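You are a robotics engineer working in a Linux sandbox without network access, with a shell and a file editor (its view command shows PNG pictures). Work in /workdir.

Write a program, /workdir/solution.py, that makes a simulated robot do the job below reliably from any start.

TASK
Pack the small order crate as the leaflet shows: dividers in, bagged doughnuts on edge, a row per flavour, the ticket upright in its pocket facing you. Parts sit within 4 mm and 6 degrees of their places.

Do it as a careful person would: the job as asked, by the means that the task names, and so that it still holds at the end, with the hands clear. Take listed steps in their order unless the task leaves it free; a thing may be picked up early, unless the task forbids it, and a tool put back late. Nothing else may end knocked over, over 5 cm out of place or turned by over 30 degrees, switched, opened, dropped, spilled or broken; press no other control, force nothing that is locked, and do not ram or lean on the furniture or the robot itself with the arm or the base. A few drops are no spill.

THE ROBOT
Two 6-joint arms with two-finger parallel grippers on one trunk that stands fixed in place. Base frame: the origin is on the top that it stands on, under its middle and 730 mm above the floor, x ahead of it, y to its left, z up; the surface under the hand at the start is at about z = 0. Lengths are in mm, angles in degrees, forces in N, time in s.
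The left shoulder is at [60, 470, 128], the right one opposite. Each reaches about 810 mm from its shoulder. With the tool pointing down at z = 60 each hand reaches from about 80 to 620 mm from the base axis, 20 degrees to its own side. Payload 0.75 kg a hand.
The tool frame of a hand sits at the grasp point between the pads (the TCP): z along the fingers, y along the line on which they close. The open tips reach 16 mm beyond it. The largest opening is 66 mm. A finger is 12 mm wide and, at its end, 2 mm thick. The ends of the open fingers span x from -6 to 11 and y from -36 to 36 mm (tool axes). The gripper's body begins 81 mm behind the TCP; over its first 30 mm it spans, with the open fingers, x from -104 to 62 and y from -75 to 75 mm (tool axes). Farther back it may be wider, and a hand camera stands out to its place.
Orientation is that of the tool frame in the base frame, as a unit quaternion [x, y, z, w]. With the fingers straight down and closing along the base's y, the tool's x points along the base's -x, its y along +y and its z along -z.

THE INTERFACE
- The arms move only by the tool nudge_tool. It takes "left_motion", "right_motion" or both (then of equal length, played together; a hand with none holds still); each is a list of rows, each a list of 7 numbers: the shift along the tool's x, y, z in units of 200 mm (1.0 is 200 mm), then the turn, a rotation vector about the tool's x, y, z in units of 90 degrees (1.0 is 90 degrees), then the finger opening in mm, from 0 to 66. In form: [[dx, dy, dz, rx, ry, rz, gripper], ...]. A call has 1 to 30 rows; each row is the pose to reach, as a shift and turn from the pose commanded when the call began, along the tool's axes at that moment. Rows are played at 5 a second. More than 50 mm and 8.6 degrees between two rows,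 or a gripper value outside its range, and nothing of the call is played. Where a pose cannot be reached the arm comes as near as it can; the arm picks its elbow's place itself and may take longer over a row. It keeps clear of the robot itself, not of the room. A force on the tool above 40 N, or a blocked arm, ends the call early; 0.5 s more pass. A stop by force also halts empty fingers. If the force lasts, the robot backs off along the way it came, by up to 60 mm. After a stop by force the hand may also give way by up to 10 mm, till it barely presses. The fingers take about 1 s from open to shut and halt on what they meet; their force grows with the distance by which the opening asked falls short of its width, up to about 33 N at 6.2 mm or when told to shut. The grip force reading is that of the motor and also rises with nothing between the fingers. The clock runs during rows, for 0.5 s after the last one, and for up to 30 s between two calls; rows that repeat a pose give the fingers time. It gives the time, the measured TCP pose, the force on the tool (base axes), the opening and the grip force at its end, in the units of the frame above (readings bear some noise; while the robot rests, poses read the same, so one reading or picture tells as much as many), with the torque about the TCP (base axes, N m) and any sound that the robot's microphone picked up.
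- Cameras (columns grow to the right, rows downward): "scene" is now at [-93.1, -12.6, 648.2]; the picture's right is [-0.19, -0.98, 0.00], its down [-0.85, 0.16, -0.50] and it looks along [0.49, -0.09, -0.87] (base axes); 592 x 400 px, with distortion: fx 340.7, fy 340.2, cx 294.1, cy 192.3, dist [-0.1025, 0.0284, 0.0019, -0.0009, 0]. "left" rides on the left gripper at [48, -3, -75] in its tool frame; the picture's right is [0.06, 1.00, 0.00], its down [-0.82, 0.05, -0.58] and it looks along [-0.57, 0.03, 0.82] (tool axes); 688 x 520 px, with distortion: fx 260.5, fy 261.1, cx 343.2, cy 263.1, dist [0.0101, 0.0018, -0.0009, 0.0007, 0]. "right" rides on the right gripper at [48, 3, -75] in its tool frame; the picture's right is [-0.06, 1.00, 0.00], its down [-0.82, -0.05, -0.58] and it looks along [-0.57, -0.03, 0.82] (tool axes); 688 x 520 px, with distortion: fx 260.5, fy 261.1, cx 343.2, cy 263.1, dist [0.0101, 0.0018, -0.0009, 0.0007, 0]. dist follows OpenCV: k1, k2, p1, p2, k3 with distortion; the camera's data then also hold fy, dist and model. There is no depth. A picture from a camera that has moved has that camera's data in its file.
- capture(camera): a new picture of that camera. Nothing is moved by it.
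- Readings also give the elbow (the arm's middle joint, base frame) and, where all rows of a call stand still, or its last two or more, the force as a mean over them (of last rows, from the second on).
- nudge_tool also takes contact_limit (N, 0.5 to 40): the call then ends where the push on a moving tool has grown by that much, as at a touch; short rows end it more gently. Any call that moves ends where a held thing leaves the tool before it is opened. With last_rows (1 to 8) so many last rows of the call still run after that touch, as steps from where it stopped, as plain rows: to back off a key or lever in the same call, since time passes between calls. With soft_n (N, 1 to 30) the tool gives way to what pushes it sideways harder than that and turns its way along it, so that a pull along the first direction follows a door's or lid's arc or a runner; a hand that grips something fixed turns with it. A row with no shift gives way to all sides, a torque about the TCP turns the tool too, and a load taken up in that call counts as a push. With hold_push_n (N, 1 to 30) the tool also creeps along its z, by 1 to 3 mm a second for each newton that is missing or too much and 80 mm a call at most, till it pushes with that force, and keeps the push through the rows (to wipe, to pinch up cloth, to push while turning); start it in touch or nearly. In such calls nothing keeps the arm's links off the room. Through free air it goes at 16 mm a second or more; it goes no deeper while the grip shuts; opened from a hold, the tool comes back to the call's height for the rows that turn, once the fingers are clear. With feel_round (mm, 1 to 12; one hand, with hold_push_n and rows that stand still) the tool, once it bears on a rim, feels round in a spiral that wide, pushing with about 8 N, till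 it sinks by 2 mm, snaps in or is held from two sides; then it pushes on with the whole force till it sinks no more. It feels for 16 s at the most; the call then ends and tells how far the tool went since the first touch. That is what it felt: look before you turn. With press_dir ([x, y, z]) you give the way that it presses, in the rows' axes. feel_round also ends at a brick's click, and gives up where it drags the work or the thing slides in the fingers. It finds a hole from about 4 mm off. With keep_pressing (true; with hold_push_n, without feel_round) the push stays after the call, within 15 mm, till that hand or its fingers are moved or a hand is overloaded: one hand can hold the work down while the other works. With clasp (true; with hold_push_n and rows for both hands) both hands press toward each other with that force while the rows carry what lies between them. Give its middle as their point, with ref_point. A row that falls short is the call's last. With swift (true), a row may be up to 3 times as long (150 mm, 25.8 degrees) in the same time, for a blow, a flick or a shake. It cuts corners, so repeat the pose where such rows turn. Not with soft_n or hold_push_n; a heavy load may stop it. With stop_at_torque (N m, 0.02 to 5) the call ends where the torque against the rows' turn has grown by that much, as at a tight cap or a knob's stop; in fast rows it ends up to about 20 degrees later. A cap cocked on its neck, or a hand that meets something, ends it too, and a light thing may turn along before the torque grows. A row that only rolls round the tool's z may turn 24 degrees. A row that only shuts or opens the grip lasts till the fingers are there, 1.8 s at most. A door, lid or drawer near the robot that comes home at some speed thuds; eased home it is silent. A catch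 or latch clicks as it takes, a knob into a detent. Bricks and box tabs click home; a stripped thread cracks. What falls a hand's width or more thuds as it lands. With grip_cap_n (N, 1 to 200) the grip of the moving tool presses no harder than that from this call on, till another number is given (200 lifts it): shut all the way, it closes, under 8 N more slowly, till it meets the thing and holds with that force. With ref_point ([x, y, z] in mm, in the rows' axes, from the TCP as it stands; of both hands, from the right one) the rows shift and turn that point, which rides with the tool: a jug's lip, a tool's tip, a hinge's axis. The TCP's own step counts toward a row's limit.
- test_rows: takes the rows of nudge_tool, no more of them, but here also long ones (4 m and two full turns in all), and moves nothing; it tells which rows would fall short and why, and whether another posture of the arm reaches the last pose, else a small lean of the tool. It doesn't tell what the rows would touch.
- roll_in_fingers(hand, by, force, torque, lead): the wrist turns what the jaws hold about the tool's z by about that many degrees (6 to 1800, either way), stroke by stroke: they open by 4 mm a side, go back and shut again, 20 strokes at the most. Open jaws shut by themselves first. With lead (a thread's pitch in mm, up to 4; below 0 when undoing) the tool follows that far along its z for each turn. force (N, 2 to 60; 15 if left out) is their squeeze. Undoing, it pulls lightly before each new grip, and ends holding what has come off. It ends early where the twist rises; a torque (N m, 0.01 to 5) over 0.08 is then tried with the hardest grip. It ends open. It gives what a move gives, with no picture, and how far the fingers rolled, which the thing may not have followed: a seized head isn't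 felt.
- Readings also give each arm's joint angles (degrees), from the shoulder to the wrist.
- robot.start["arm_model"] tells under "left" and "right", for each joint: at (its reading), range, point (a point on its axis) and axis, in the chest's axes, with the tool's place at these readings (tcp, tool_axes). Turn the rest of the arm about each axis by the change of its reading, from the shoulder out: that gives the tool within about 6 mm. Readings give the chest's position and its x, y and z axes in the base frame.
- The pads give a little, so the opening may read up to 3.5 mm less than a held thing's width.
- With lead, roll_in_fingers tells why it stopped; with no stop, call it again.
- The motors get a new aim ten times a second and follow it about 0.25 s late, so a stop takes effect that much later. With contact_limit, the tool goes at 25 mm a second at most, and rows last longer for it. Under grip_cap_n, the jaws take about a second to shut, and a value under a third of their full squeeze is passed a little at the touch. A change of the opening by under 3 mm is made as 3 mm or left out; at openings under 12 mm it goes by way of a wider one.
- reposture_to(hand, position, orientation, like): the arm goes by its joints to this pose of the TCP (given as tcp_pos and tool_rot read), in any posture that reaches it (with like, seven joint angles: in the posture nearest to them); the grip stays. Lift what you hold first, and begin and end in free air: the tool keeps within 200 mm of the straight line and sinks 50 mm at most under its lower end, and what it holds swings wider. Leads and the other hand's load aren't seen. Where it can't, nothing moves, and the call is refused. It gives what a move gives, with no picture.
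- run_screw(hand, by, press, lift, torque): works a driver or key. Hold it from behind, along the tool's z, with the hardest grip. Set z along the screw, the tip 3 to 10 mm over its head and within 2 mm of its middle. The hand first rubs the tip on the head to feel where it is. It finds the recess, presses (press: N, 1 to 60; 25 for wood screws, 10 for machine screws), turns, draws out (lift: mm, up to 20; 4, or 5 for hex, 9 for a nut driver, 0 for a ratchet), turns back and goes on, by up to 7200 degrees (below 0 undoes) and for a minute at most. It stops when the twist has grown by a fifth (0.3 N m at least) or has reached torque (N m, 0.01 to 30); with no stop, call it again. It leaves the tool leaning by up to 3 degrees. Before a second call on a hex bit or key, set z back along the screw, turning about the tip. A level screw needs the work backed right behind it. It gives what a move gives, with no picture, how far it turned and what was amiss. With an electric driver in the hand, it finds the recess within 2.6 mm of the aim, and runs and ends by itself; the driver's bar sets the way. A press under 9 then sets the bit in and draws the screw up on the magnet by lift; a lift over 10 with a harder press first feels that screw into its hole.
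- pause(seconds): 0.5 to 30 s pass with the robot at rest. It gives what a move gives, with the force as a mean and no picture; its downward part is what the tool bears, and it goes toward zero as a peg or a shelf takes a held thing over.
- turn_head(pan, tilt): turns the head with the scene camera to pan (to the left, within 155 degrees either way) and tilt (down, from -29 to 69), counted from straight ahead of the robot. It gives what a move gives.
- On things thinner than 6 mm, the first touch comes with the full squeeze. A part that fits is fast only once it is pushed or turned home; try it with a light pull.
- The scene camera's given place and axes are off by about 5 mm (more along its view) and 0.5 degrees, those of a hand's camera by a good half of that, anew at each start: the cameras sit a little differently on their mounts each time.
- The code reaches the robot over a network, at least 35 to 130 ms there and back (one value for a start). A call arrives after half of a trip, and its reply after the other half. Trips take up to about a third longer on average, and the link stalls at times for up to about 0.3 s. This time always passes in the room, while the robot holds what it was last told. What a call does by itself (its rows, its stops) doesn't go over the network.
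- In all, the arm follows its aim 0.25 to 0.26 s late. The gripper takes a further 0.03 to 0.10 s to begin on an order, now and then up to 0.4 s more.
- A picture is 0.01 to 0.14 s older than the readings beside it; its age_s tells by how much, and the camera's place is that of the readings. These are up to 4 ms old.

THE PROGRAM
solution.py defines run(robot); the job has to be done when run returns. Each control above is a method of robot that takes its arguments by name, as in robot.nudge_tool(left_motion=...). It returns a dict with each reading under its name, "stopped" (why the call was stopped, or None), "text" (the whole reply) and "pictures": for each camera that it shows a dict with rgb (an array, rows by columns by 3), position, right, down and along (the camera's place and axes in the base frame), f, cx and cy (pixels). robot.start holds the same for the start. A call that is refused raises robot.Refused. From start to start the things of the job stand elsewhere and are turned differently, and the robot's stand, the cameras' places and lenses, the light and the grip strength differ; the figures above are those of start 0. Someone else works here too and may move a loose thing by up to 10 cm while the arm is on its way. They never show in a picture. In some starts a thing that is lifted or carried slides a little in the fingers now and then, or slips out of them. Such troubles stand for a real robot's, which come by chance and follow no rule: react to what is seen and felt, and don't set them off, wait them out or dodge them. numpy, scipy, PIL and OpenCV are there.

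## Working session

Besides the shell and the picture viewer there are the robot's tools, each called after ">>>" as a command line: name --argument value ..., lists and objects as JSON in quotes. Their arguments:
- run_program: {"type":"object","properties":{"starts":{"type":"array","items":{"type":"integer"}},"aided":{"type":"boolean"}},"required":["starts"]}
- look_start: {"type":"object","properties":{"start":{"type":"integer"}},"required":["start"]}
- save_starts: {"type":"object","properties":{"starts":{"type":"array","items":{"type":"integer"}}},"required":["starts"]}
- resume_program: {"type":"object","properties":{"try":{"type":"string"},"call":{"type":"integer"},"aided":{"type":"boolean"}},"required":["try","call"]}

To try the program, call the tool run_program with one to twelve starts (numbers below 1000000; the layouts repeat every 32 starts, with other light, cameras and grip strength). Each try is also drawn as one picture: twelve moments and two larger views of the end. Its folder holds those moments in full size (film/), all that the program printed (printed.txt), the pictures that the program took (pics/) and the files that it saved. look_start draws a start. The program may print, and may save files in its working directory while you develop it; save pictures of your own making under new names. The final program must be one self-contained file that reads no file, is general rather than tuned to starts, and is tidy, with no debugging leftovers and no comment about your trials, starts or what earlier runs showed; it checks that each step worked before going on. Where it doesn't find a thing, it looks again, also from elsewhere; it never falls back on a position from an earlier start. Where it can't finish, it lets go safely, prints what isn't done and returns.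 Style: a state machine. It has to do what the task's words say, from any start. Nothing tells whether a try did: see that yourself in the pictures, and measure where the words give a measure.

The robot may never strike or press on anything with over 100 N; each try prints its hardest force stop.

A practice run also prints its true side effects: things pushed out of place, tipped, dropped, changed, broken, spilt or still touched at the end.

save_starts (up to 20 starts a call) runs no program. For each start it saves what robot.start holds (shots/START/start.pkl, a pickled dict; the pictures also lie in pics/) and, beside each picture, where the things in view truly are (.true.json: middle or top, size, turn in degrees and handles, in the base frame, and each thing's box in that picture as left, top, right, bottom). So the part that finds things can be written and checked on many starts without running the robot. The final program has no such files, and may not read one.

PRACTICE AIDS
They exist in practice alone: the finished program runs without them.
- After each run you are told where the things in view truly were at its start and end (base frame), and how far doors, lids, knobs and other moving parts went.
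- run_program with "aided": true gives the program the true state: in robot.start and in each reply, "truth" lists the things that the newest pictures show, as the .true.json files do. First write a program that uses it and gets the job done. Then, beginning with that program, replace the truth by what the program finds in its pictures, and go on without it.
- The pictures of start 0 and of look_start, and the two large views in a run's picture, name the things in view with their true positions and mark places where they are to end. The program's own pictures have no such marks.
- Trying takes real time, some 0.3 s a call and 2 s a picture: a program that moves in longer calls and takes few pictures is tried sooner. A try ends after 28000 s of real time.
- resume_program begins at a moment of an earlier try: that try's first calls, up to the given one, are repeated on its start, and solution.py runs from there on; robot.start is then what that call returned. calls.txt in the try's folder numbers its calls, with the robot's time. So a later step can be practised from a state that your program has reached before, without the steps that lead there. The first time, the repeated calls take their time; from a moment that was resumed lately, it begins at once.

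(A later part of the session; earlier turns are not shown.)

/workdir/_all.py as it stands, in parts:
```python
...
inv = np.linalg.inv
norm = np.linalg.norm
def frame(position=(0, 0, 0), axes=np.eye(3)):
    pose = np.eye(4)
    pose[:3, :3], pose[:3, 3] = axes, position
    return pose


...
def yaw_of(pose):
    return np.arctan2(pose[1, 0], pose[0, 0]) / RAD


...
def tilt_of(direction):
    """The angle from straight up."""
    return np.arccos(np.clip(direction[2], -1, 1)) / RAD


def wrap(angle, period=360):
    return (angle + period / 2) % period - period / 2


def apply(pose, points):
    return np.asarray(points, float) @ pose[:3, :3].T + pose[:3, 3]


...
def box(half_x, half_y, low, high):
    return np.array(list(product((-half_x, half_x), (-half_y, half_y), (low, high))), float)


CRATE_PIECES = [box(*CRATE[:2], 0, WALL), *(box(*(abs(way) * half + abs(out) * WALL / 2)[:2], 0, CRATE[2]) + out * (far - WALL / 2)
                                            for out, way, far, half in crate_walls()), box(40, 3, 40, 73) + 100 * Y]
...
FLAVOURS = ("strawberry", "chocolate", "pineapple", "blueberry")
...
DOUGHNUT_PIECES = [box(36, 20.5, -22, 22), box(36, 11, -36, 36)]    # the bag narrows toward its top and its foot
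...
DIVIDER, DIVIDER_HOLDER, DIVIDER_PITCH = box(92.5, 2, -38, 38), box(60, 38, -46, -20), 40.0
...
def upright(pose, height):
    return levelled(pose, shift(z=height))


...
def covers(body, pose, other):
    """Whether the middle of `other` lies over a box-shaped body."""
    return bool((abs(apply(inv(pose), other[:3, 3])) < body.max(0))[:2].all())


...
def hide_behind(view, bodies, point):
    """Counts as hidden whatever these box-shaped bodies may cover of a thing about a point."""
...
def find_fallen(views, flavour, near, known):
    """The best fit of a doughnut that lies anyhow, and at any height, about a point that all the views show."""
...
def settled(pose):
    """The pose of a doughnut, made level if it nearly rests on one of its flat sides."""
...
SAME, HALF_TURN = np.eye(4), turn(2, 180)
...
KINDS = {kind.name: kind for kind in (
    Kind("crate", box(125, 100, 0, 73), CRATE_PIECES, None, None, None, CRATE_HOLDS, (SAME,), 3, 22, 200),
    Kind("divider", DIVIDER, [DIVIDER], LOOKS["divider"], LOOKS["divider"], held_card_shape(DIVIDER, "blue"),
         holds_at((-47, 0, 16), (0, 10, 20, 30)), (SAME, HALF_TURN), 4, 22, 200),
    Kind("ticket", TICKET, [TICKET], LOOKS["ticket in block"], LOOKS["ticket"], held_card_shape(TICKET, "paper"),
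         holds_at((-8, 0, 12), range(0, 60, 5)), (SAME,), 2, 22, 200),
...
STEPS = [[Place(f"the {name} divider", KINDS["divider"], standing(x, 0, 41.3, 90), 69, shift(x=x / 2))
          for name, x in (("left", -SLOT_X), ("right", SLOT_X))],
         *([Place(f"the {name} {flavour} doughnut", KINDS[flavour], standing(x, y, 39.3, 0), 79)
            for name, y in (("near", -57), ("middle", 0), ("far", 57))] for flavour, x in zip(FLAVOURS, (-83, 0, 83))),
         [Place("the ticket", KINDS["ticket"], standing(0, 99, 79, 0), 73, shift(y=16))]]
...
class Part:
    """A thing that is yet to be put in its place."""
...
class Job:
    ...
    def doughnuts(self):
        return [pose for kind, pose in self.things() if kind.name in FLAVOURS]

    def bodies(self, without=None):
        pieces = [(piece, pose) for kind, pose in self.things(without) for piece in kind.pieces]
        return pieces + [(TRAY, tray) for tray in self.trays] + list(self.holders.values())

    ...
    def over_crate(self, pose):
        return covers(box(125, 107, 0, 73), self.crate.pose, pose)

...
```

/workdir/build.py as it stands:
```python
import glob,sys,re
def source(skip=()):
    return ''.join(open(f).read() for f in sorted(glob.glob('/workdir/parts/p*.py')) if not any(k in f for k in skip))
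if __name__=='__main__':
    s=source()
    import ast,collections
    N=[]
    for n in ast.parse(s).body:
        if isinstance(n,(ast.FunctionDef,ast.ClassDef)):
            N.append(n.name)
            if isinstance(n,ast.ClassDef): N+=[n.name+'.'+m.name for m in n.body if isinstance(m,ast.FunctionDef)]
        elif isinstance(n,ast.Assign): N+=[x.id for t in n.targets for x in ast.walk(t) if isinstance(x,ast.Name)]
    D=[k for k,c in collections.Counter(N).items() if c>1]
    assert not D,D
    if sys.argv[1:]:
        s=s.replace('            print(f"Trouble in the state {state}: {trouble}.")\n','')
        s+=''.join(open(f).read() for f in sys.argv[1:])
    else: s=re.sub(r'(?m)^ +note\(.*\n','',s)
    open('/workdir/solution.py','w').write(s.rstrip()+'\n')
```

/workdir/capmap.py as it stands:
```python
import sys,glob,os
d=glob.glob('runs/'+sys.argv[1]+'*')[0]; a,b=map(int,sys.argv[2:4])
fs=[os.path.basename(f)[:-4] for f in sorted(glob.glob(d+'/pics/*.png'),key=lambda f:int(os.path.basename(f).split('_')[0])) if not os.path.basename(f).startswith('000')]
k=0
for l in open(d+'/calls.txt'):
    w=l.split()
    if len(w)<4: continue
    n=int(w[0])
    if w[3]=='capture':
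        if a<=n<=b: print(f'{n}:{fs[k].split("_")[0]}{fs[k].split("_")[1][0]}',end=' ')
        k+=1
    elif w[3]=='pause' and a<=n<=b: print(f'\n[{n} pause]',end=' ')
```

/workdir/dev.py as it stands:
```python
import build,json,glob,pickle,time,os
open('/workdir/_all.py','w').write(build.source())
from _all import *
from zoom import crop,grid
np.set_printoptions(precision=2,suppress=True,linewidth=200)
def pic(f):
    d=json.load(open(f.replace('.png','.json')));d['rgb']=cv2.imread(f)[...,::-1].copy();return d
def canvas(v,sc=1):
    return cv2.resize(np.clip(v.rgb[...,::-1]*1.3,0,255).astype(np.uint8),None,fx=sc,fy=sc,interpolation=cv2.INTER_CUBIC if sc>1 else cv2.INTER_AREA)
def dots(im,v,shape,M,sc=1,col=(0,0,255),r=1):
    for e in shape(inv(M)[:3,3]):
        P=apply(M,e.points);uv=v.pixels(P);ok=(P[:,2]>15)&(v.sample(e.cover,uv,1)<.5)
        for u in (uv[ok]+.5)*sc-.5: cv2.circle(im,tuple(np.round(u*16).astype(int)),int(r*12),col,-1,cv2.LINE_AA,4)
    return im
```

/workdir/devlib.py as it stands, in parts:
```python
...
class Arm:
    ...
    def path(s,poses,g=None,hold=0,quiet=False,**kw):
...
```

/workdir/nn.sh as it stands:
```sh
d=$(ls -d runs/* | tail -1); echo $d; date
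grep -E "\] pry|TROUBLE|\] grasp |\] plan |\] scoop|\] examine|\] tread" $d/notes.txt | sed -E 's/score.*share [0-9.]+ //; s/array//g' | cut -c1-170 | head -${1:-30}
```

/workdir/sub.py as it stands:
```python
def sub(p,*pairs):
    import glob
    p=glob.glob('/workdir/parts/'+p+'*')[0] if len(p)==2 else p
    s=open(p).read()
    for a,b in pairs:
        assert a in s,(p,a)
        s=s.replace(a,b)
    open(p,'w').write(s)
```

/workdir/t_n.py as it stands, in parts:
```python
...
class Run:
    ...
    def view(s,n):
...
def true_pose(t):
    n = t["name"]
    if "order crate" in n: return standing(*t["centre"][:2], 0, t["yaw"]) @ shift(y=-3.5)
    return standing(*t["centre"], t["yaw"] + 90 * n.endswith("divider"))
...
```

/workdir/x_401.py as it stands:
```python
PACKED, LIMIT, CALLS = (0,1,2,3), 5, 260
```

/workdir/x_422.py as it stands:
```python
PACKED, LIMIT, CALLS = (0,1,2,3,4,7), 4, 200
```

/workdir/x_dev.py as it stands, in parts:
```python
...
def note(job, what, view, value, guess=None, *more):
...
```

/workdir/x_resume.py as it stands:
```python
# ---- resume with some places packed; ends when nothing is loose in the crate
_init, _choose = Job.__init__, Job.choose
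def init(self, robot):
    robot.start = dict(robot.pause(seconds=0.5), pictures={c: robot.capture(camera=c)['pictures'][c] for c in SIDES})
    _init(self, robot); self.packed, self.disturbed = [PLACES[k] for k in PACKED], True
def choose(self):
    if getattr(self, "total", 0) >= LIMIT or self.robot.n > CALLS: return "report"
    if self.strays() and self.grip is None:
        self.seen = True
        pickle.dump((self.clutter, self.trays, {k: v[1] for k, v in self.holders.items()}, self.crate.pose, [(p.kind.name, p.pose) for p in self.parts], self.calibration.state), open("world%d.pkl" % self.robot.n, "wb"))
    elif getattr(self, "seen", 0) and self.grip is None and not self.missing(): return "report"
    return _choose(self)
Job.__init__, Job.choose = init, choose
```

```bash
cd /workdir && grep -E "\] examine" runs/080_start422/notes.txt | cut -c1-75; sed -n 150,229p parts/p5_search.py; cat t_ex.py | head -30; python capmap.py 080 1 10 | head -3; head -3 runs/080_start422/calls.txt; ls runs/080_start422/pics | grep png | sed 's/.png//' | awk -F_ '{printf "%s%s ", $1, substr($2,1,1)}' | cut -c1-200
```

```text
[33] examine chocolate [ 301.  -451.2] score 0.14 share 0.29 (array([ 348.9
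[39] examine chocolate [285.4 -66.4] score 0.17 share 0.35 (array([272.4, -
[46] examine chocolate [369.4 338.2] score 0.08 share 0.23 (array([384.6, 3
[53] examine chocolate [ 551.7 -272.7] score 0.08 share 0.22 (array([ 537.6
[60] examine chocolate [229.  482.7] score 0.13 share 0.37 (array([251.1, 5
[143] examine chocolate [193.2 -99.5] score 0.34 share 0.58 (array([193.9, 
[149] examine chocolate [285.5 -71.5] score 0.16 share 0.32 (array([275.3, 
[157] examine chocolate [130.4 -99.9] score 0.09 share 0.19 (array([ 193.9,
[164] examine chocolate [ 300.9 -450.6] score 0.13 share 0.26 (array([ 353.
[170] examine chocolate [ 564.5 -164.2] score 0.07 share 0.23 (array([ 528.
[202] examine chocolate [141.8 342. ] score 0.63 share 0.71 (array([147.8, 
def divider_offsets(count):
    return DIVIDER_PITCH * (np.arange(count) - (count - 1) / 2)


def divider_likeness(count):
    return lambda view, pose: min(shown(view, "blue", pose, (0, offset, 15), (80, 0, 18)) for offset in divider_offsets(count))


def ticket_likeness(view, pose):
    return np.prod([1 - shown(view, name, pose, 24 * Z, (25, 0, 4)) for name in ("coloured", "table")])


def ticket_in_block_likeness(view, pose):
    side = np.sign(apply(inv(pose), view.pose[:3, 3])[1])
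    no_divider = ramp(shown(view, "blue", pose, 10 * Z, (50, 30, 20)), 0.04, 0.01)
    return np.sqrt(ticket_likeness(view, pose) * no_divider * shown(view, "wood", pose, (0, 14 * side, -17), (34, 3, 0)))


Look = namedtuple("Look", "shape likeness")
LOOKS = {"tray": Look(tray_shape, tray_likeness),
         "divider": Look(divider_shape, divider_likeness(1)),
         "divider pair": Look(divider_pair_shape, divider_likeness(2)),
         "ticket": Look(ticket_shape, ticket_likeness),
         "ticket in block": Look(ticket_in_block_shape, ticket_in_block_likeness),
         **{flavour: Look(doughnut_shape(flavour), doughnut_likeness(flavour)) for flavour in FLAVOURS}}


def find_trays(view, crate):
    seeds = [seed for seed in rectangles(view, 86, 95, 10, 20) if 170 < gap(seed, crate) < 450]
    return search(view, LOOKS["tray"], seeds, on_table(14, 6), 0.35, 160)


def find_doughnuts(view, flavour):
    middles = blobs(view, flavour, 68, 90, 3000)[:14] + blobs(view, flavour, 50, 300, 3000)[:8]
    return search(view, LOOKS[flavour], seeds_at(middles, 37, 30), on_table(11, 15, 2), 0.25, 35)


def mark_strays(view, known):
    """Makes a map of what looks like a bun but is none of the doughnuts at these poses."""
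    view.maps["stray"] = view["bun"].copy()
    for pose in known:
        if apply(inv(view.pose), pose[:3, 3])[2] > 80:
            view.maps["stray"][filled(view.rgb.shape[:2], view.project(apply(pose, 1.15 * BUN)))] = 0


def hide_behind(view, bodies, point):
    """Counts as hidden whatever these box-shaped bodies may cover of a thing about a point."""
    for body, pose in bodies:
        ends, corners = apply(inv(pose), [point, view.pose[:3, 3]]), apply(inv(view.pose) @ pose, body)
        same_side = (ends > body.max(0)).all(0) | (ends < body.min(0)).all(0)
        if not same_side.any() and corners[:, 2].min() > 15:
            view.maps["robot"] = np.maximum(view["robot"], filled(view.rgb.shape[:2], view.pixels(corners)))


STABLE_LIES = [turn(axis, angle) for axis, angle in ((0, 0), (0, 180), (0, 90), (0, -90), (1, 90), (1, -90))]
LIES = np.array([turn(2, yaw) @ turn(axis, angle) @ turn(2, roll) for yaw in range(0, 360, 30) for axis, angle, roll in (
    (0, 0, 0), (0, 180, 0), *product((0, 1), (45, 90, 135), (0,)), (0, 90, 45), (0, 90, -45))])


def find_fallen(views, flavour, near, known):
    """The best fit of a doughnut that lies anyhow, and at any height, about a point that all the views show."""
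    aside = np.arange(-90, 91, 9)
    spots = np.array(list(product(near[0] + aside, near[1] + aside, range(20, 130, 9))))
    spots = spots[norm(spots[:, None] - np.array([pose[:3, 3] for pose in [shift(z=-99), *known]]), axis=2).min(1) > 36]
    cover = 1
    for view in views:
        mark_strays(view, known)
        view.maps["cover"] = cv2.GaussianBlur(view["stray"] + 0.5 * (view["bun"] + view[flavour]), (0, 0), 12)
        cover = cover * (0.05 + view.sample("cover", view.project(spots)))
    seeds = np.array([frame(spot) @ LIES for spot in spots[np.argsort(-cover)[:80]]]).reshape(-1, 4, 4)
    seeds = seeds[np.argsort(-resemblance(views, flavour, seeds))]
    firsts = np.sort(np.unique(seeds[:, :3, :3].round(2), axis=0, return_index=True)[1])
    sights, shape, fits = [(view, inv(view.pose)) for view in views], LOOKS[flavour].shape, []
    for seed in seeds[firsts[:40]]:
        found = track(sights, shape, seed, seed, inv(spread(10, 10, 10, 18, 18, 18)), (14, 10, 8, 5, 5, 3, 3))
        if all(norm(found.pose[:3, 3] - pose[:3, 3]) > 30 for pose in known):
            fits.append(found._replace(score=found.share * resemblance(views, flavour, found.pose)))
    return max(fits, key=lambda f: f.score, default=Fit(None, None, 0, 0))


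from t_n import *
from multiprocessing import Pool
def one(d):
    out=[]
    try: R=Run(os.path.basename(d))
    except Exception: return out
    seen=[]
    for ex in [l for l in R.L if l[0]=='examine']:
        n,flav,near,known,old=ex[1],ex[3],ex[4],ex[5],ex[6]
        TT=[t for l in R.L if l[0]=='call' and n-5<=l[1]<=n for t in l[4].get('truth',[])]
        T=[t for t in TT if flav+' doughnut' in t['name'] and norm((t['centre']-near)[:2])<90 and all(norm(t['centre']-k[:3,3])>25 for k in known)]
        if not T: continue
        t=T[-1];c=np.array(t['centre'])
        if any(norm(c-s)<8 for s in seen) or len(seen)>5: continue
        seen.append(c)
        ns=[k for k in R.files if k<=n][-3:];V=[]
        for k,(P,D) in zip(ns,ex[2]):
            v=R.view(k);v.pose,v.doubt=P,D;V.append(v)
        C=[true_pose(x) for l in R.L if l[0]=='call' and l[1]<=n for x in l[4].get('truth',[]) if 'order crate' in x['name']][-1]
        B=[(p,C) for p in CRATE_PIECES]+[(DIVIDER,C@p.pose) for p in STEPS[0]]+[(p,k) for k in known for p in DOUGHNUT_PIECES]
        f=find_fallen(V,flav,near,known)
        if f.pose is None: continue
        for v in V: hide_behind(v,B,f.pose[:3,3])
        g=find_fallen(V,flav,near,known)
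        def ds(P,s):
            if P is None: return 'none'
            P=settled(P);return '%.2f e%2.0f z%3.0f y%2.0f'%(s,norm(P[:3,3]-c),tilt_of(P[:3,2])-t['tilt'],np.degrees(np.arccos(abs(P[2,1]))))
        inc=covers(box(135,107,0,1),C,frame(c))
        out.append((d[5:],n,flav[:4],'IN' if inc else '','z%.0f t%d'%(c[2],t['tilt']),'|',ds(old[0],old[2]),'|',ds(f.pose,f.score),'|',ds(g.pose,g.score)))
    return out
6:248l 8:249r 10:255s 1 0.8 s reposture_to
2 4.0 s nudge_tool
3 4.8 s reposture_to
248l 249r 255s 257s 259s 261r 263r 265r 269l 271l 273l 277r 279r 281r 283r 285r 288r 291l 293l 295l 299r 301r 303r 306l 308l 311l 315r 317r 319r 322r 329r 333r 340r 344r 352r 356r 363r 369r 378r 380r 
```

```bash
cd /workdir && sed -n 88,135p parts/p4_shapes.py; sed -n 1,75p parts/p5_search.py
```

```text
BAND_NORMALS = unit(np.cross(X, BAND_FOLD[:-1] - BAND_FOLD[1:]))
# Points of the surface with their normals.
BAND_SKIN = np.array([(point + x * X, normal) for x in (-6, 0, 6) for point, normal in zip((BAND_FOLD[1:] + BAND_FOLD[:-1]) / 2, BAND_NORMALS)])
BUN_SKIN = np.array([(point, unit(point * [1, 3, 1])) for point in BUN[::4] if abs(point[0]) > BAND_HALF_WIDTH + 4 or point[2] < 12])


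def doughnut_shape(flavour):
    """The bun's silhouette and the edges of the band that is folded over its top."""
    fold, normals, wing = BAND_FOLD, BAND_NORMALS, X * BAND_HALF_WIDTH
    sides = np.array([[(a + k * wing, b + k * wing, -k * X) for k in (-1, 1)] for a, b in zip(fold, fold[1:])])
    folds = np.array([(point - wing, point + wing, inward) for point, inward in zip(fold[1:], -normals[1:] - normals[:-1])])

    def shape(eye):
        facing = (unit(eye - fold[1:]) * normals).sum(1) > 0.05
        bun = outline(BUN, eye, "warm", 3.5)
        bare = (abs(bun.points[:, 0]) > BAND_HALF_WIDTH + 7) | (bun.points[:, 2] < -10)
        band = np.r_[sides[facing].reshape(-1, 3, 3), folds[facing[:-1] != facing[1:]]]
        return [only(bun, bare), lines(band, flavour, spacing=2.5)]
    return shape


DIVIDER, DIVIDER_HOLDER, DIVIDER_PITCH = box(92.5, 2, -38, 38), box(60, 38, -46, -20), 40.0
TICKET, TICKET_BLOCK = box(35, 1, -31, 31), box(39, 20, -39, -15)
TRAY = box(86, 95, 4, 16)


def corners(body, eye, feature, count):
    """A box's edges along y, for an eye that is near and looks along its x: all that then fix its x and z."""
    middle, across = body.mean(0), Y * body[:, 1].max() / 2
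    rims, creases = [], []
    for corner in body[body[:, 1] > 0] * (1, 0, 1) if 3 * abs(eye[1]) < norm(eye) < 320 else []:
        facing = ((eye - corner) * (corner - middle) > 0).sum()
        rims += [(corner - across, corner + across, unit(middle - corner))] * int(facing == 1)
        creases += [(corner - across, corner + across, 0 * Z)] * int(facing == 2)
    return [lines(group, name, "nothing", 2 * across[1] / count) for group, name in ((rims, feature), (creases, "light"))]


def divider_shape(eye):
    side = Y * np.sign(eye[1])
    crease = [(2 * side + (-90, 0, 38), 2 * side + (90, 0, 38), -side)] if abs(eye[1]) > 8 else []
    return [outline(DIVIDER, eye, "blue", 3), lines(crease, "light"), *corners(DIVIDER, eye, "blue", 8)]


def divider_pair_shape(eye):
    return [edges for side in (-1, 1) for edges in placed(divider_shape, shift(y=side * DIVIDER_PITCH / 2))(eye)]


def divided(crate, dividers):
# ---------------------------------------------------------------------------- finding things on the table

CELL = 5.0
GRID = np.stack(np.meshgrid(np.arange(-200, 850, CELL), np.arange(-1000, 800, CELL), [0.0], indexing="ij"), -1)[:, :, 0]


def upright(pose, height):
    return levelled(pose, shift(z=height))


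def filled(size, corners):
    return cv2.fillConvexPoly(np.zeros(size, np.uint8), cv2.convexHull(np.round(corners).astype(np.int32)), 1) > 0


def gap(a, b):
    """The distance along the table between two poses."""
    return norm(a[:2, 3] - b[:2, 3])


def covers(body, pose, other):
    """Whether the middle of `other` lies over a box-shaped body."""
    return bool((abs(apply(inv(pose), other[:3, 3])) < body.max(0))[:2].all())


def distinct(fits, apart):
    """The fits from the best down, without those that lie near a better one."""
    kept = []
    for found in sorted(fits, key=lambda f: -f.score):
        if all(gap(found.pose, other.pose) > apart for other in kept):
            kept.append(found)
    return kept


def blobs(view, name, height, least, most=np.inf):
    """The middles of the patches of a material whose areas (mm², at that height) lie in a range."""
    _, _, stats, centres = cv2.connectedComponentsWithStats((view[name] > 0.5).astype(np.uint8))
    if len(centres) < 2:
        return []
    middles = view.ground(centres[1:], height)
    areas = stats[1:, cv2.CC_STAT_AREA] * (apply(inv(view.pose), middles)[:, 2] / view.focal[0]) ** 2
    keep = (areas > least) & (areas < most) & (middles > GRID[0, 0] - Z).all(1) & (middles[:, :2] < GRID[-1, -1, :2]).all(1)
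    return list(middles[keep][np.argsort(-areas[keep])])


def rectangles(view, half_x, half_y, height, count, near=None):
    """Poses, anywhere or `near` another, at which a rectangle of this size best covers something that lies clear on the table."""
    taken = view.sample("not table", view.project(GRID[::2, ::2] + Z * height), 0.5)
    cells = np.stack(np.meshgrid(*[np.arange(-20, 21) * 2 * CELL] * 2, [0.0], indexing="ij"), -1)[:, :, 0]
    yaws, scores = np.arange(0, 180, 10), []
    for yaw in yaws:
        beyond = (abs(apply(turn(2, -yaw), cells)[..., :2]) - (half_x, half_y)).max(-1)
        inside, around = beyond < 0, (beyond > 8) & (beyond < 35)
        scores.append(cv2.filter2D(taken, -1, 2 * inside / inside.sum() - around / around.sum()))
    scores, poses = np.array(scores), []
    if near is not None:
        scores *= norm(GRID[::2, ::2, :2] - near[:2, 3], axis=-1) < 200
    for _ in range(count):
        k, i, j = np.unravel_index(scores.argmax(), scores.shape)
        poses.append(standing(*GRID[2 * i, 2 * j], yaws[k]))
        scores[abs(wrap(yaws - yaws[k], 180)) < 35, max(i - 5, 0):i + 6, max(j - 5, 0):j + 6] = 0
    return poses


def find_crate(view, near):
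    fits = [locate(view, crate_outline, seed, on_table(12, 5)) for seed in rectangles(view, 130, 102, 45, 8, near)]
    best = max(fits, key=lambda f: f.score)
    return upright(best.pose, 0) if best.score > 25 else None


def find_dropped_crate(views, seeds):
    """The best fit of a crate that may lean on something or rest on trays, sought ever more closely about the best poses so far."""
    def fits_from(poses, shape, reaches):
        return [track([(view, inv(view.pose)) for view in views], shape, pose, pose, inv(doubt), reaches) for pose in poses]

    def foot(pose):
```

```bash
cd /workdir && python mg.py 080 291 293 295 283; sed -n 105,149p parts/p5_search.py; grep -n -A14 '"chocolate"' parts/p3_vision.py | cut -c1-200 | head -40
```

```text
    level = carry(turn(2, -yaw_of(guess)) @ frame(axes=guess[:3, :3]))
    found = locate(view, look.shape, guess, level.T @ doubt @ level, rounds=rounds)
    return found._replace(pose=levelled(found.pose, guess), score=found.share * look.likeness(view, found.pose))


def search(view, look, seeds, doubt, least, apart):
    """The fits, best first, that score over `least`."""
    fits = [found for found in distinct([recognise(view, look, seed, doubt, 0) for seed in seeds], apart) if found.score > least / 3]
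    fits += [recognise(view, look, found.pose, doubt, 2) for found in fits[:5]]
    return [found for found in distinct(fits, apart) if found.score > least]


def seeds_at(middles, height, step):
    return [standing(x, y, height, yaw) for x, y, _ in middles for yaw in range(0, 180, step)]


def tray_likeness(view, pose):
    around = sorted(shown(view, "table", pose, 115 * way, 70 * abs(way[[1, 0, 2]]) + 5 * abs(way)) for way in (X, -X, Y, -Y))
    return (1 - shown(view, "table", pose, 10 * Z, (75, 85, 0))) * ramp(around[1], 0.05, 0.3)


def resemblance(views, flavour, poses):
    """How well doughnuts at these poses, however they lie, would explain the colours in the views."""
    shares = []
    for name, skin in (("dough", BUN_SKIN), (flavour, BAND_SKIN)):
        matches, weights = 0.4, 1.0
        for view in views:
            seen = (inv(view.pose) @ poses).swapaxes(-1, -2)
            points = skin[:, 0] @ seen[..., :3, :3] + seen[..., 3:, :3]
            pixels = view.pixels(points)
            facing = ramp((unit(points) * (skin[:, 1] @ seen[..., :3, :3])).sum(-1), -0.2, -0.6) * (1 - view.sample("robot", pixels, 1))
            matches, weights = matches + (facing * view.sample(name, pixels)).sum(-1), weights + facing.sum(-1)
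        shares.append(matches / weights)
    return np.sqrt(np.prod(shares, 0))


def doughnut_likeness(flavour):
    def likeness(view, pose):
        if pose[2, 2] < 0.9:
            return resemblance([view], flavour, pose)
        shoulders = sorted(shown(view, "bun", pose, (x, 0, 18), (4, 7, 0)) for x in (-22, 22))
        return np.sqrt(shown(view, flavour, pose, 34 * Z, (7, 7, 0)) * np.dot(shoulders, (0.3, 0.7)))
    return likeness


100:    "chocolate": lambda v, r, b, top: (ramp(r + b / 2, 0.03, 0.22) * ramp(r, 0.8, 0.6) * ramp(b, 0.2, 0.05)
101-                                       * ramp(top, 135, 105) * ramp(top, 18, 30)),
102-    "pineapple": lambda v, r, b, top: ramp(b, -0.75, -1.5) * ramp(r, 0.45, 0.3),
103-    "blueberry": lambda v, r, b, top: ramp(b, 0.2, 0.55) * ramp(r, 0, 0.25),
104-    "dough": lambda v, r, b, top: v["bun"] * (1 - v["pineapple"]),
105-    "wood": lambda v, r, b, top: ramp(r, 0.1, 0.28) * ramp(r, 0.8, 0.65) * ramp(b, -0.1, -0.28) * ramp(b, -1.0, -0.8),
106-    "paper": lambda v, r, b, top: np.log(v.rgb.min(2) + 15) * 3,
107-    "coloured": lambda v, r, b, top: ramp(np.hypot(r, b), 0.3, 0.5),
108-    "robot": lambda v, r, b, top: grown(grown((top < 48) & (np.hypot(r, b) < 0.25), -3), 6),
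109-    "hand": lambda v, r, b, top: v["robot"],
110-    "not crate": lambda v, r, b, top: np.maximum(v["hand"], grown(v["coloured"] > 0.5, 2)),
111-}
112-
113-# ---------------------------------------------------------------------------- fitting shapes to pictures
114-
```

View /workdir/pics/a.png

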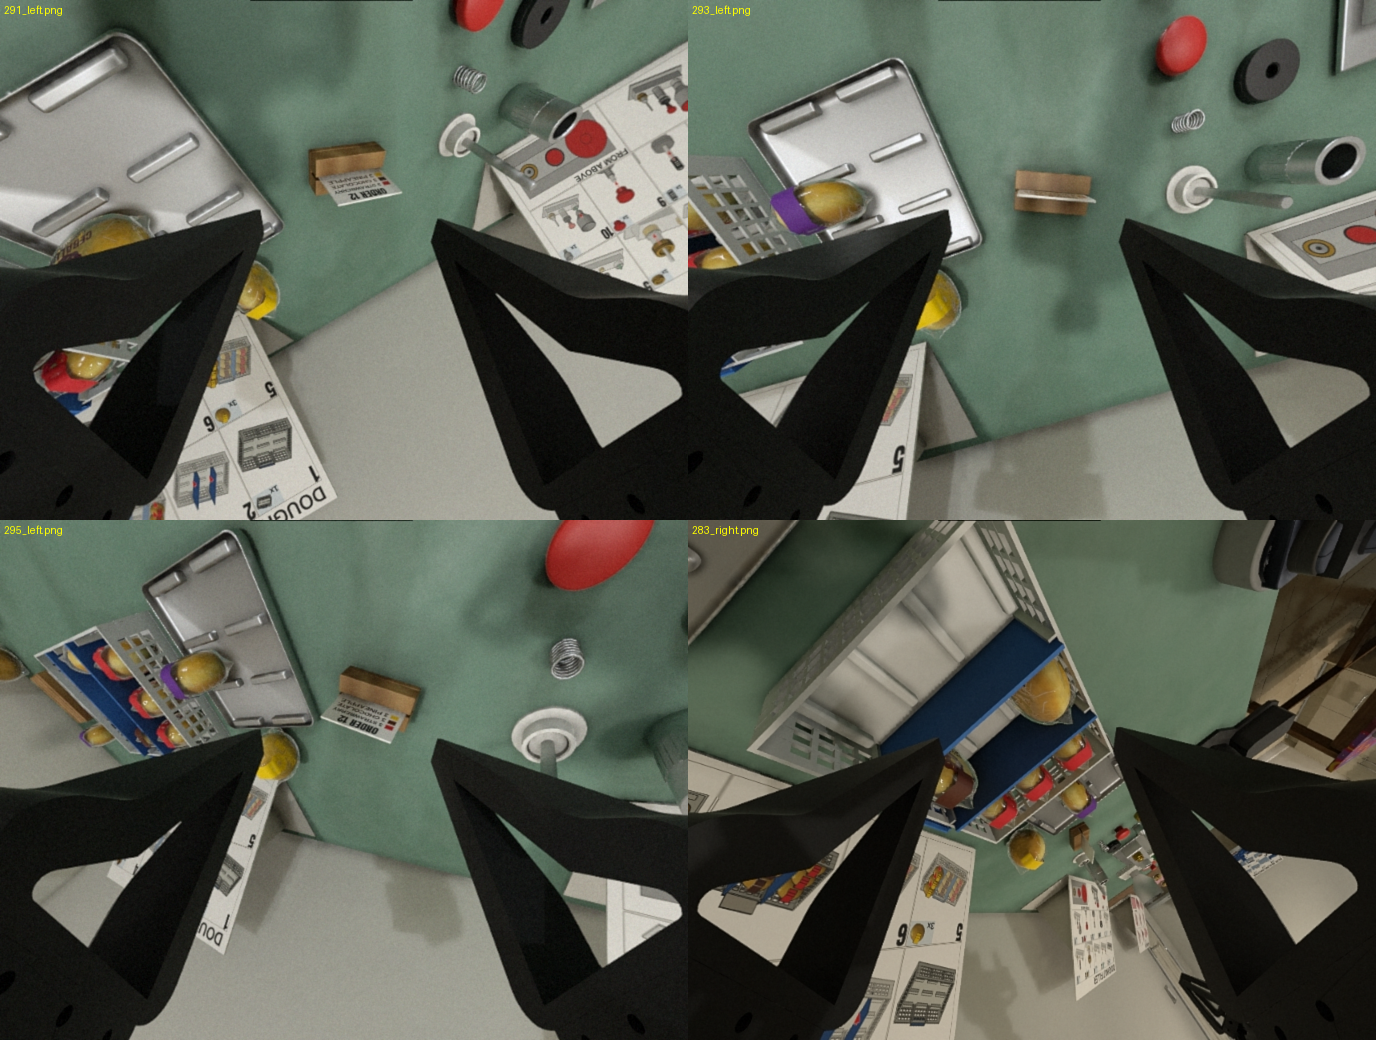

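```bash
cd /workdir && export OMP_NUM_THREADS=1 OPENBLAS_NUM_THREADS=1 && tail -5 t_ex.py; cat > t_ex2.py <<'EOF'
from t_n import *
from multiprocessing import Pool
def cases(d):
    out=[]
    try: R=Run(os.path.basename(d))
    except Exception: return out
    seen=[]
    for ex in [l for l in R.L if l[0]=='examine']:
        n,flav,near,known,old=ex[1],ex[3],ex[4],ex[5],ex[6]
        CC=[true_pose(x) for l in R.L if l[0]=='call' and l[1]<=n for x in l[4].get('truth',[]) if 'order crate' in x['name']]
        if not CC or not covers(box(150,130,0,1),CC[-1],frame(near)): continue
        TT=[t for l in R.L if l[0]=='call' and n-5<=l[1]<=n for t in l[4].get('truth',[])]
        T=[t for t in TT if flav+' doughnut' in t['name'] and norm((t['centre']-near)[:2])<110 and all(norm(t['centre']-k[:3,3])>25 for k in known)]
        t=T[-1] if T else None
        c=np.array(t['centre']) if t else near
        if any(norm(c-s)<8 for s in seen) or len(seen)>3: continue
        if t and not covers(box(125,100,0,1),CC[-1],frame(c)): continue
        seen.append(c); out.append((os.path.basename(d),n,t,CC[-1]))
    return out
if __name__=='__main__':
    with Pool(2) as p: K=sum(p.map(cases,[d for d in sorted(glob.glob('runs/*')) if os.path.exists(d+'/log.pkl') and os.path.isdir(d+'/pics')]),[])
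    pickle.dump(K,open('incrate.pkl','wb')); print(len(K),sum(k[2] is None for k in K))
EOF
time python t_ex2.py
```

```text
    pickle.dump(O,open('ex.pkl','wb'));print(len(O))
    import re
    for o in O:
        a,b=[np.array(re.findall(r'[ezy] *(-?\d+)',o[k]),float) for k in (6,10)]
        if o[3] or len(a)!=len(b) or abs(a-b).max()>5 or float(o[10][:4])<0.3: print(*o)
27 1
real	0m1.473s
user	0m1.450s
sys	0m0.193s
```

```bash
cd /workdir && export OMP_NUM_THREADS=1 OPENBLAS_NUM_THREADS=1 && cat > t_ex3.py <<'EOF'
from t_n import *
from multiprocessing import Pool
def load(k):
    d,n,t,C=k;R=Run(d);ex=[l for l in R.L if l[0]=='examine' and l[1]==n][0]
    V=[]
    for j,(P,D) in zip([j for j in R.files if j<=n][-3:],ex[2]):
        v=R.view(j);v.pose,v.doubt=P,D;V.append(v)
    cr=[l for l in R.L if l[0]=='crate' and l[1]<=n and l[5][3]>0.25][-1]
    return V,ex[3],ex[4],ex[5],cr[3]@cr[5][0]
def ds(f,k,crate):
    d,n,t,C=k
    if f.pose is None: return 'none'
    if t is None: return '%.2f'%f.score
    P=settled(f.pose); e=(inv(crate)@P)[:3,3]-apply(inv(C),np.array(t['centre'],float))
    return '%.2f e%2.0f z%3.0f y%2.0f'%(f.score,norm(e),tilt_of(P[:3,2])-t['tilt'],np.degrees(np.arcsin(abs(P[2,1]))))
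def one(k):
    try: V,flav,near,known,crate=load(k)
    except Exception as e: return k[0],k[1],repr(e)[:30]
    crate=upright(crate,0)
    f=find_fallen(V,flav,near,known)
    B=[(p,crate) for p in CRATE_PIECES]+[(DIVIDER,crate@p.pose) for p in STEPS[0]]+[(p,q) for q in known for p in DOUGHNUT_PIECES]
    if f.pose is None: return k[0],k[1],'none'
    for v in V: hide_behind(v,B,f.pose[:3,3])
    g=find_fallen(V,flav,near,known)
    t=k[2]
    return k[0][:3]+k[0][9:],k[1],flav[:4],t and 'z%.0f t%d'%(t['centre'][2],t['tilt']),'|',ds(f,k,crate),'|',ds(g,k,crate)
if __name__=='__main__':
    with Pool(2) as p:
        for o in p.map(one,pickle.load(open('incrate.pkl','rb'))): print(*o)
EOF
time python t_ex3.py
```

```text
061366 360 pine z40 t0 | 0.47 e 1 z  0 y 0 | 0.55 e 2 z  0 y 0
071401 46 stra z34 t57 | 0.38 e 1 z -2 y55 | 0.47 e 1 z -4 y53
071401 115 stra z42 t20 | 0.38 e 1 z -3 y17 | 0.57 e 1 z -3 y16
072401 46 stra z34 t57 | 0.39 e 1 z -0 y57 | 0.50 e 1 z -1 y56
072401 108 stra z32 t62 | 0.47 e 2 z  8 y69 | 0.54 e 1 z  8 y69
072401 194 stra None | 0.08 | 0.08
073401 45 stra z36 t52 | 0.43 e 2 z -3 y49 | 0.50 e 2 z -1 y51
073401 71 stra z41 t30 | 0.38 e 2 z  2 y31 | 0.54 e 2 z  1 y31
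073401 220 stra z38 t45 | 0.32 e56 z -9 y36 | 0.56 e55 z -5 y40
074401 45 stra z36 t52 | 0.41 e 2 z -3 y49 | 0.52 e 2 z -2 y50
074401 84 stra z40 t38 | 0.35 e 1 z  0 y38 | 0.50 e 1 z -3 y35
074401 162 stra z38 t44 | 0.23 e67 z-44 y 0 | 0.56 e55 z-10 y34
075401 46 stra z34 t57 | 0.40 e 1 z -0 y57 | 0.50 e 1 z -1 y56
075401 233 stra z32 t64 | 0.48 e 3 z -1 y62 | 0.62 e 3 z -1 y63
076401 45 stra z36 t52 | 0.40 e 1 z -3 y49 | 0.49 e 1 z -1 y51
076401 103 stra z40 t38 | 0.35 e 1 z -0 y38 | 0.50 e 2 z -4 y34
076401 399 stra z40 t38 | 0.35 e 1 z -0 y38 | 0.50 e 2 z -3 y35
076401 490 stra z40 t38 | 0.32 e 1 z  0 y38 | 0.58 e 4 z  6 y44
077401 45 stra z36 t52 | 0.40 e 2 z -3 y49 | 0.50 e 2 z -1 y51
077401 103 stra z40 t38 | 0.32 e 2 z  1 y39 | 0.48 e 2 z -3 y35
077401 140 stra z39 t40 | 0.41 e17 z  1 y41 | 0.44 e17 z  1 y41
077401 177 stra z41 t32 | 0.32 e29 z -3 y29 | 0.31 e35 z-32 y 0
078401 45 stra z36 t52 | 0.41 e 2 z -3 y49 | 0.51 e 2 z -2 y50
078401 103 stra z40 t38 | 0.33 e 2 z  0 y38 | 0.49 e 1 z -5 y33
078401 140 stra z33 t59 | 0.39 e37 z -4 y55 | 0.42 e37 z -4 y55
078401 199 stra z42 t18 | 0.42 e 2 z -2 y16 | 0.58 e 2 z -2 y16
080422 39 choc z42 t90 | 0.17 e136 z 90 y 0 | 0.36 e138 z  0 y 0
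real	0m38.678s
user	1m7.713s
sys	0m0.987s
```

```bash
cd /workdir && export OMP_NUM_THREADS=1 OPENBLAS_NUM_THREADS=1 && cat > t_ex4.py <<'EOF'
from t_ex3 import *
def two(k,flav2,all_known):
    V,flav,near,known,crate=load(k); crate=upright(crate,0)
    if abs(wrap(yaw_of(crate)-yaw_of(k[3])))>90: crate=crate@HALF_TURN
    if all_known:
        R=Run(k[0]);TT=[t for l in R.L if l[0]=='call' and k[1]-5<=l[1]<=k[1] for t in l[4].get('truth',[]) if 'doughnut' in t['name']]
        f=find_fallen(V,flav,near,known); known=known+[f.pose]
    flav=flav2(flav)
    f=find_fallen(V,flav,near,known)
    if f.pose is None: return 'none'
    B=[(p,crate) for p in CRATE_PIECES]+[(DIVIDER,crate@p.pose) for p in STEPS[0]]+[(p,q) for q in known for p in DOUGHNUT_PIECES]
    for v in V: hide_behind(v,B,f.pose[:3,3])
    g=find_fallen(V,flav,near,known)
    return '%.2f>%.2f%s'%(f.score,g.score,'i' if covers(box(125,107,0,1),crate,f.pose) else ' ')+('' if k[0][:3]!='080' else ds(g,k,crate))
def one(k): return k[0][:3],k[1],two(k,lambda f:f,1),two(k,lambda f:'chocolate' if f!='chocolate' else 'strawberry',1),'| wrong',*[two(k,lambda f:o,0) for o in FLAVOURS[:3] if o[:4] not in k[2]['name'] or k[0][:3]=='080']
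K=[k for k in pickle.load(open('incrate.pkl','rb')) if k[2]]
with Pool(2) as p:
    for o in p.map(one,K[:5]+K[6:24:4]+K[12:13]+K[-1:]): print(*o)
EOF
time python t_ex4.py
```

```text
061 360 0.19>0.18i 0.08>0.13i | wrong 0.18>0.24i 0.18>0.24i
071 46 0.11>0.14i 0.07>0.07i | wrong 0.16>0.21i 0.11>0.17i
071 115 0.12>0.13i 0.13>0.13i | wrong 0.10>0.19i 0.10>0.19i
072 46 0.11>0.17i 0.08>0.08i | wrong 0.12>0.23i 0.12>0.16i
072 108 0.15>0.15i 0.09>0.10i | wrong 0.17>0.20i 0.19>0.20i
073 71 0.12>0.21i 0.09>0.14i | wrong 0.12>0.21i 0.15>0.22i
074 162 0.23>0.28i 0.15>0.24i | wrong 0.11>0.11i 0.09>0.21i
076 103 0.12>0.19i 0.10>0.10  | wrong 0.14>0.19i 0.07>0.19i
077 103 0.12>0.14i 0.08>0.08i | wrong 0.14>0.22i 0.09>0.18i
078 103 0.12>0.14i 0.08>0.13i | wrong 0.15>0.19i 0.08>0.18i
075 233 0.14>0.14i 0.08>0.10i | wrong 0.17>0.22i 0.16>0.18i
080 39 0.09>0.22i0.22 e42 z 46 y 7 0.11>0.20i0.20 e42 z  0 y 0 | wrong 0.17>0.36i0.36 e10 z  0 y 0 0.17>0.36i0.36 e10 z  0 y 0 0.17>0.36i0.36 e10 z  0 y 0
real	1m17.435s
user	2m27.040s
sys	0m1.575s
```

```bash
cd /workdir && export OMP_NUM_THREADS=1 OPENBLAS_NUM_THREADS=1 && PYTHONPATH=. python - <<'EOF'
from sub import sub
sub('p8',
('''        note(self, "examine", None, (views, flavour, near, self.doughnuts(), fits[flavour]))
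        if fits[flavour].score > 0.2:
            self.parts.append(Part(KINDS[flavour], settled(fits[flavour].pose)))
''','''        found, least = fits[flavour], 0.2
        if 0.1 < found.score < 0.3 and self.over_crate(found.pose):    # walls and dividers may hide much of it
            for view in views:
                hide_behind(view, self.bodies(), found.pose[:3, 3])
            found, least = find_fallen(views, flavour, near, self.doughnuts()), 0.2 if found.score > least else 0.3
        note(self, "examine", None, (views, flavour, near, self.doughnuts(), found))
        if found.score > least:
            self.parts.append(Part(KINDS[flavour], settled(found.pose)))
'''))
EOF
sed -i 's/s\/score.\*share \[0-9.\]+ \/\//s\/share [0-9.]+ \/\//' nn.sh; python build.py x_dev.py x_resume.py x_422.py
```

```text
(no output)
```

>>> resume_program --try "079_start422" --call 211 --aided true

```text
start 422: the program ran to its end; ended at 767 s after 116 calls; force stops 0; side effects: none; picture: runs/081_start422/film.png
truly, at the start (base frame, mm): small order crate middle [349.0, -67.0, 37.0], turned -92.0 degrees; sealed strawberry doughnut middle [163.0, -80.0, 36.0], turned -99.0 degrees; sealed strawberry doughnut middle [493.0, 291.0, 36.0], turned -174.0 degrees; sealed strawberry doughnut middle [355.0, -275.0, 40.0], turned -92.0 degrees; sealed chocolate doughnut middle [164.0, 285.0, 36.0], turned -159.0 degrees; sealed chocolate doughnut middle [85.0, 94.0, 36.0], turned 105.0 degrees; sealed chocolate doughnut middle [187.0, -193.0, 36.0], turned 5.0 degrees; sealed pineapple doughnut middle [459.0, 186.0, 36.0], turned -175.0 degrees; sealed pineapple doughnut middle [82.0, -274.0, 36.0], turned -146.0 degrees; sealed pineapple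 doughnut middle [220.0, -559.0, 36.0], turned -18.0 degrees; crate divider middle [322.0, -447.0, 46.0], turned -88.0 degrees; crate divider middle [324.0, -487.0, 46.0], turned -88.0 degrees; order ticket middle [395.0, 352.0, 39.0], turned -115.0 degrees; piston middle [448.0, 500.0, 62.0], turned -90.0 degrees; return spring middle [378.0, 500.0, 15.0], turned -90.0 degrees; plunger knob middle [316.0, 500.0, 15.0], turned -90.0 degrees
truly, at the end (base frame, mm): small order crate middle [349.0, -68.0, 37.0], turned -91.0 degrees; sealed strawberry doughnut middle [403.0, 13.0, 40.0], turned -91.0 degrees; sealed strawberry doughnut middle [348.0, 16.0, 40.0], turned -92.0 degrees; sealed strawberry doughnut middle [291.0, 18.0, 40.0], turned 88.0 degrees; sealed chocolate doughnut middle [164.0, 285.0, 36.0], turned -159.0 degrees; sealed chocolate doughnut middle [161.0, 20.0, 36.0], turned 46.0 degrees; sealed chocolate doughnut middle [404.0, -66.0, 40.0], turned -92.0 degrees; sealed pineapple doughnut middle [459.0, 186.0, 36.0], turned -175.0 degrees; sealed pineapple doughnut middle [82.0, -274.0, 36.0], turned -146.0 degrees; sealed pineapple doughnut middle [220.0, -559.0, 36.0], turned -18.0 degrees; crate divider middle [344.0, -109.0, 42.0], turned -91.0 degrees; crate divider middle [346.0, -26.0, 42.0], turned -92.0 degrees; order ticket middle [395.0, 352.0, 39.0], turned -115.0 degrees; sealed blueberry doughnut middle [328.0, 135.0, 40.0], turned -90.0 degrees; ribbed steel tray middle [328.0, 177.0, 8.0], turned -90.0 degrees; sealed blueberry doughnut middle [409.0, -361.0, 40.0], turned -92.0 degrees
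[69] TROUBLE lift: the right arm was stopped (stopped: stopped in row 7 (right hand): the held thing left the too
Not done: the near chocolate doughnut, the middle chocolate doughnut, the near pineapple doughnut, the middle pineapple doughnut, the far pineapple doughnut, the ticket.
0.9/1 1.1/0 2.3/1 1.6/1 1.6/0 115.5/1 58.5/1 3.4/1 239.7/55 289.5/55 341.6/55 426.4/24
cpu 85
```

```bash
cd /workdir && sh nn.sh; python build.py x_dev.py x_resume.py x_401.py
```

```text
runs/081_start422
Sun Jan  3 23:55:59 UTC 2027
[33] examine chocolate [ 300.1 -451.1] score 0.14 (([ 353.6, -475.4,   18.6]), ([  6.8,  58.1, -81.1]), 'TRUE [404. -66.  40.] tilt 0 yaw -92.0')
[39] examine chocolate [285.4 -67. ] score 0.35 (([269.9, -62.1,  37.9]), ([-99.6,   8.1,   2.4]), 'TRUE [280. -67.  42.] tilt 90 yaw -13.0')
[39] plan chocolate [269.9 -62.1] right lean 90 False drag rest 1 cost 24.3 [289.9 -62.1] true-err [ 10.9  -2.5  -4.1 -63.1] tilt 90
[57] examine chocolate [289.9 -62.1] score 0.42 (([289.2, -69.5,  39.5]), ([  1.1,  13.8, -99. ]), 'TRUE [292. -69.  40.] tilt 90 yaw -98.0')
[57] plan chocolate [289.2 -69.5] right lean -180 False grasp rest -1 cost 21.1 [160.  20.] true-err [-0.9  2.7 -0.5  0. ] tilt 90
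[67] grasp 40.8
[69] TROUBLE lift: the right arm was stopped (stopped: stopped in row 7 (right hand): the held thing left the tool; the commanded pose is now the measured one)
[87] examine chocolate [291.4 -69.5] score 0.40 (([284.5, -69.1,  38.9]), ([ -2.4,  12.2, -99.2]), 'TRUE [288. -68.  40.] tilt 90 yaw -131.0')
[87] plan chocolate [284.5 -69.1] right lean -165 False grasp rest -1 cost 21.5 [160.  20.] true-err [-3.1  1.9 -1.1  0. ] tilt 90
[97] grasp 40.8
[116] examine chocolate [158.4  19.9] score 0.38 (([155.7,  16.5,  32.3]), ([-99.4,  10.8,  -1.5]), 'TRUE [161.  20.  36.] tilt 90 yaw 46.0')
```

>>> resume_program --try "069_start401" --call 960 --aided true

```text
start 401: the program ran to its end; ended at 3313 s after 297 calls; force stops 0; side effects: none; picture: runs/082_start401/film.png
truly, at the start (base frame, mm): small order crate middle [209.0, -47.0, 37.0], turned 176.0 degrees; sealed strawberry doughnut middle [216.0, 145.0, 40.0], turned -92.0 degrees; sealed strawberry doughnut middle [402.0, 416.0, 36.0], turned -53.0 degrees; sealed strawberry doughnut middle [402.0, 42.0, 36.0], turned -176.0 degrees; sealed chocolate doughnut middle [49.0, 328.0, 36.0], turned -31.0 degrees; sealed chocolate doughnut middle [356.0, 335.0, 36.0], turned 3.0 degrees; sealed chocolate doughnut middle [396.0, -115.0, 36.0], turned -147.0 degrees; sealed pineapple doughnut middle [97.0, 230.0, 36.0], turned 135.0 degrees; sealed pineapple doughnut middle [75.0, -200.0, 36.0], turned -170.0 degrees; sealed pineapple doughnut middle [80.0, -327.0, 36.0], turned -146.0 degrees; crate divider middle [309.0, -416.0, 46.0], turned -65.0 degrees; crate divider middle [326.0, -452.0, 46.0], turned -65.0 degrees; order ticket middle [251.0, 363.0, 39.0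], turned -88.0 degrees; sealed blueberry doughnut middle [273.0, 142.0, 40.0], turned -92.0 degrees; divider holder middle [317.0, -434.0, 13.0], turned -65.0 degrees; sealed blueberry doughnut middle [335.0, -309.0, 40.0], turned -90.0 degrees
truly, at the end (base frame, mm): small order crate middle [228.0, -41.0, 37.0], turned -90.0 degrees; sealed strawberry doughnut middle [161.0, 40.0, 41.0], turned 90.0 degrees; sealed strawberry doughnut middle [210.0, 44.0, 41.0], turned 90.0 degrees; sealed strawberry doughnut middle [488.0, 325.0, 36.0], turned 180.0 degrees; sealed chocolate doughnut middle [49.0, 328.0, 36.0], turned -31.0 degrees; sealed chocolate doughnut middle [356.0, 335.0, 36.0], turned 3.0 degrees; sealed chocolate doughnut middle [396.0, -115.0, 36.0], turned -147.0 degrees; sealed pineapple doughnut middle [97.0, 230.0, 36.0], turned 135.0 degrees; sealed pineapple doughnut middle [75.0, -200.0, 36.0], turned -170.0 degrees; sealed pineapple doughnut middle [80.0, -327.0, 36.0], turned -146.0 degrees; crate divider middle [226.0, -82.0, 42.0], turned -90.0 degrees; crate divider middle [225.0, 1.0, 42.0], turned -90.0 degrees; order ticket middle [251.0, 363.0, 39.0], turned -88.0 degrees; piston middle [398.0, 550.0, 62.0], turned -90.0 degrees; pump barrel middle [398.0, 630.0, 38.0], turned -90.0 degrees; piston holder middle [398.0, 550.0, 11.0], turned -90.0 degrees
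[31] TROUBLE inspect: the middle strawberry doughnut is not in its place
[84] TROUBLE pry: the finger does not get behind the strawberry
[249] TROUBLE approach: the strawberry is not where it was
Not done: the near strawberry doughnut, the middle strawberry doughnut, the far strawberry doughnut, the near chocolate doughnut, the middle chocolate doughnut, the far chocolate doughnut, the near pineapple doughnut, the middle pineapple doughnut, the far pineapple doughnut, the ticket.
1.0/0 1.7/0 7.0/33 14.7/31 71.5/31 240.2/57 186.8/57 136.4/57 119.8/80 167.7/80 220.1/80 412.4/2
cpu 151
```

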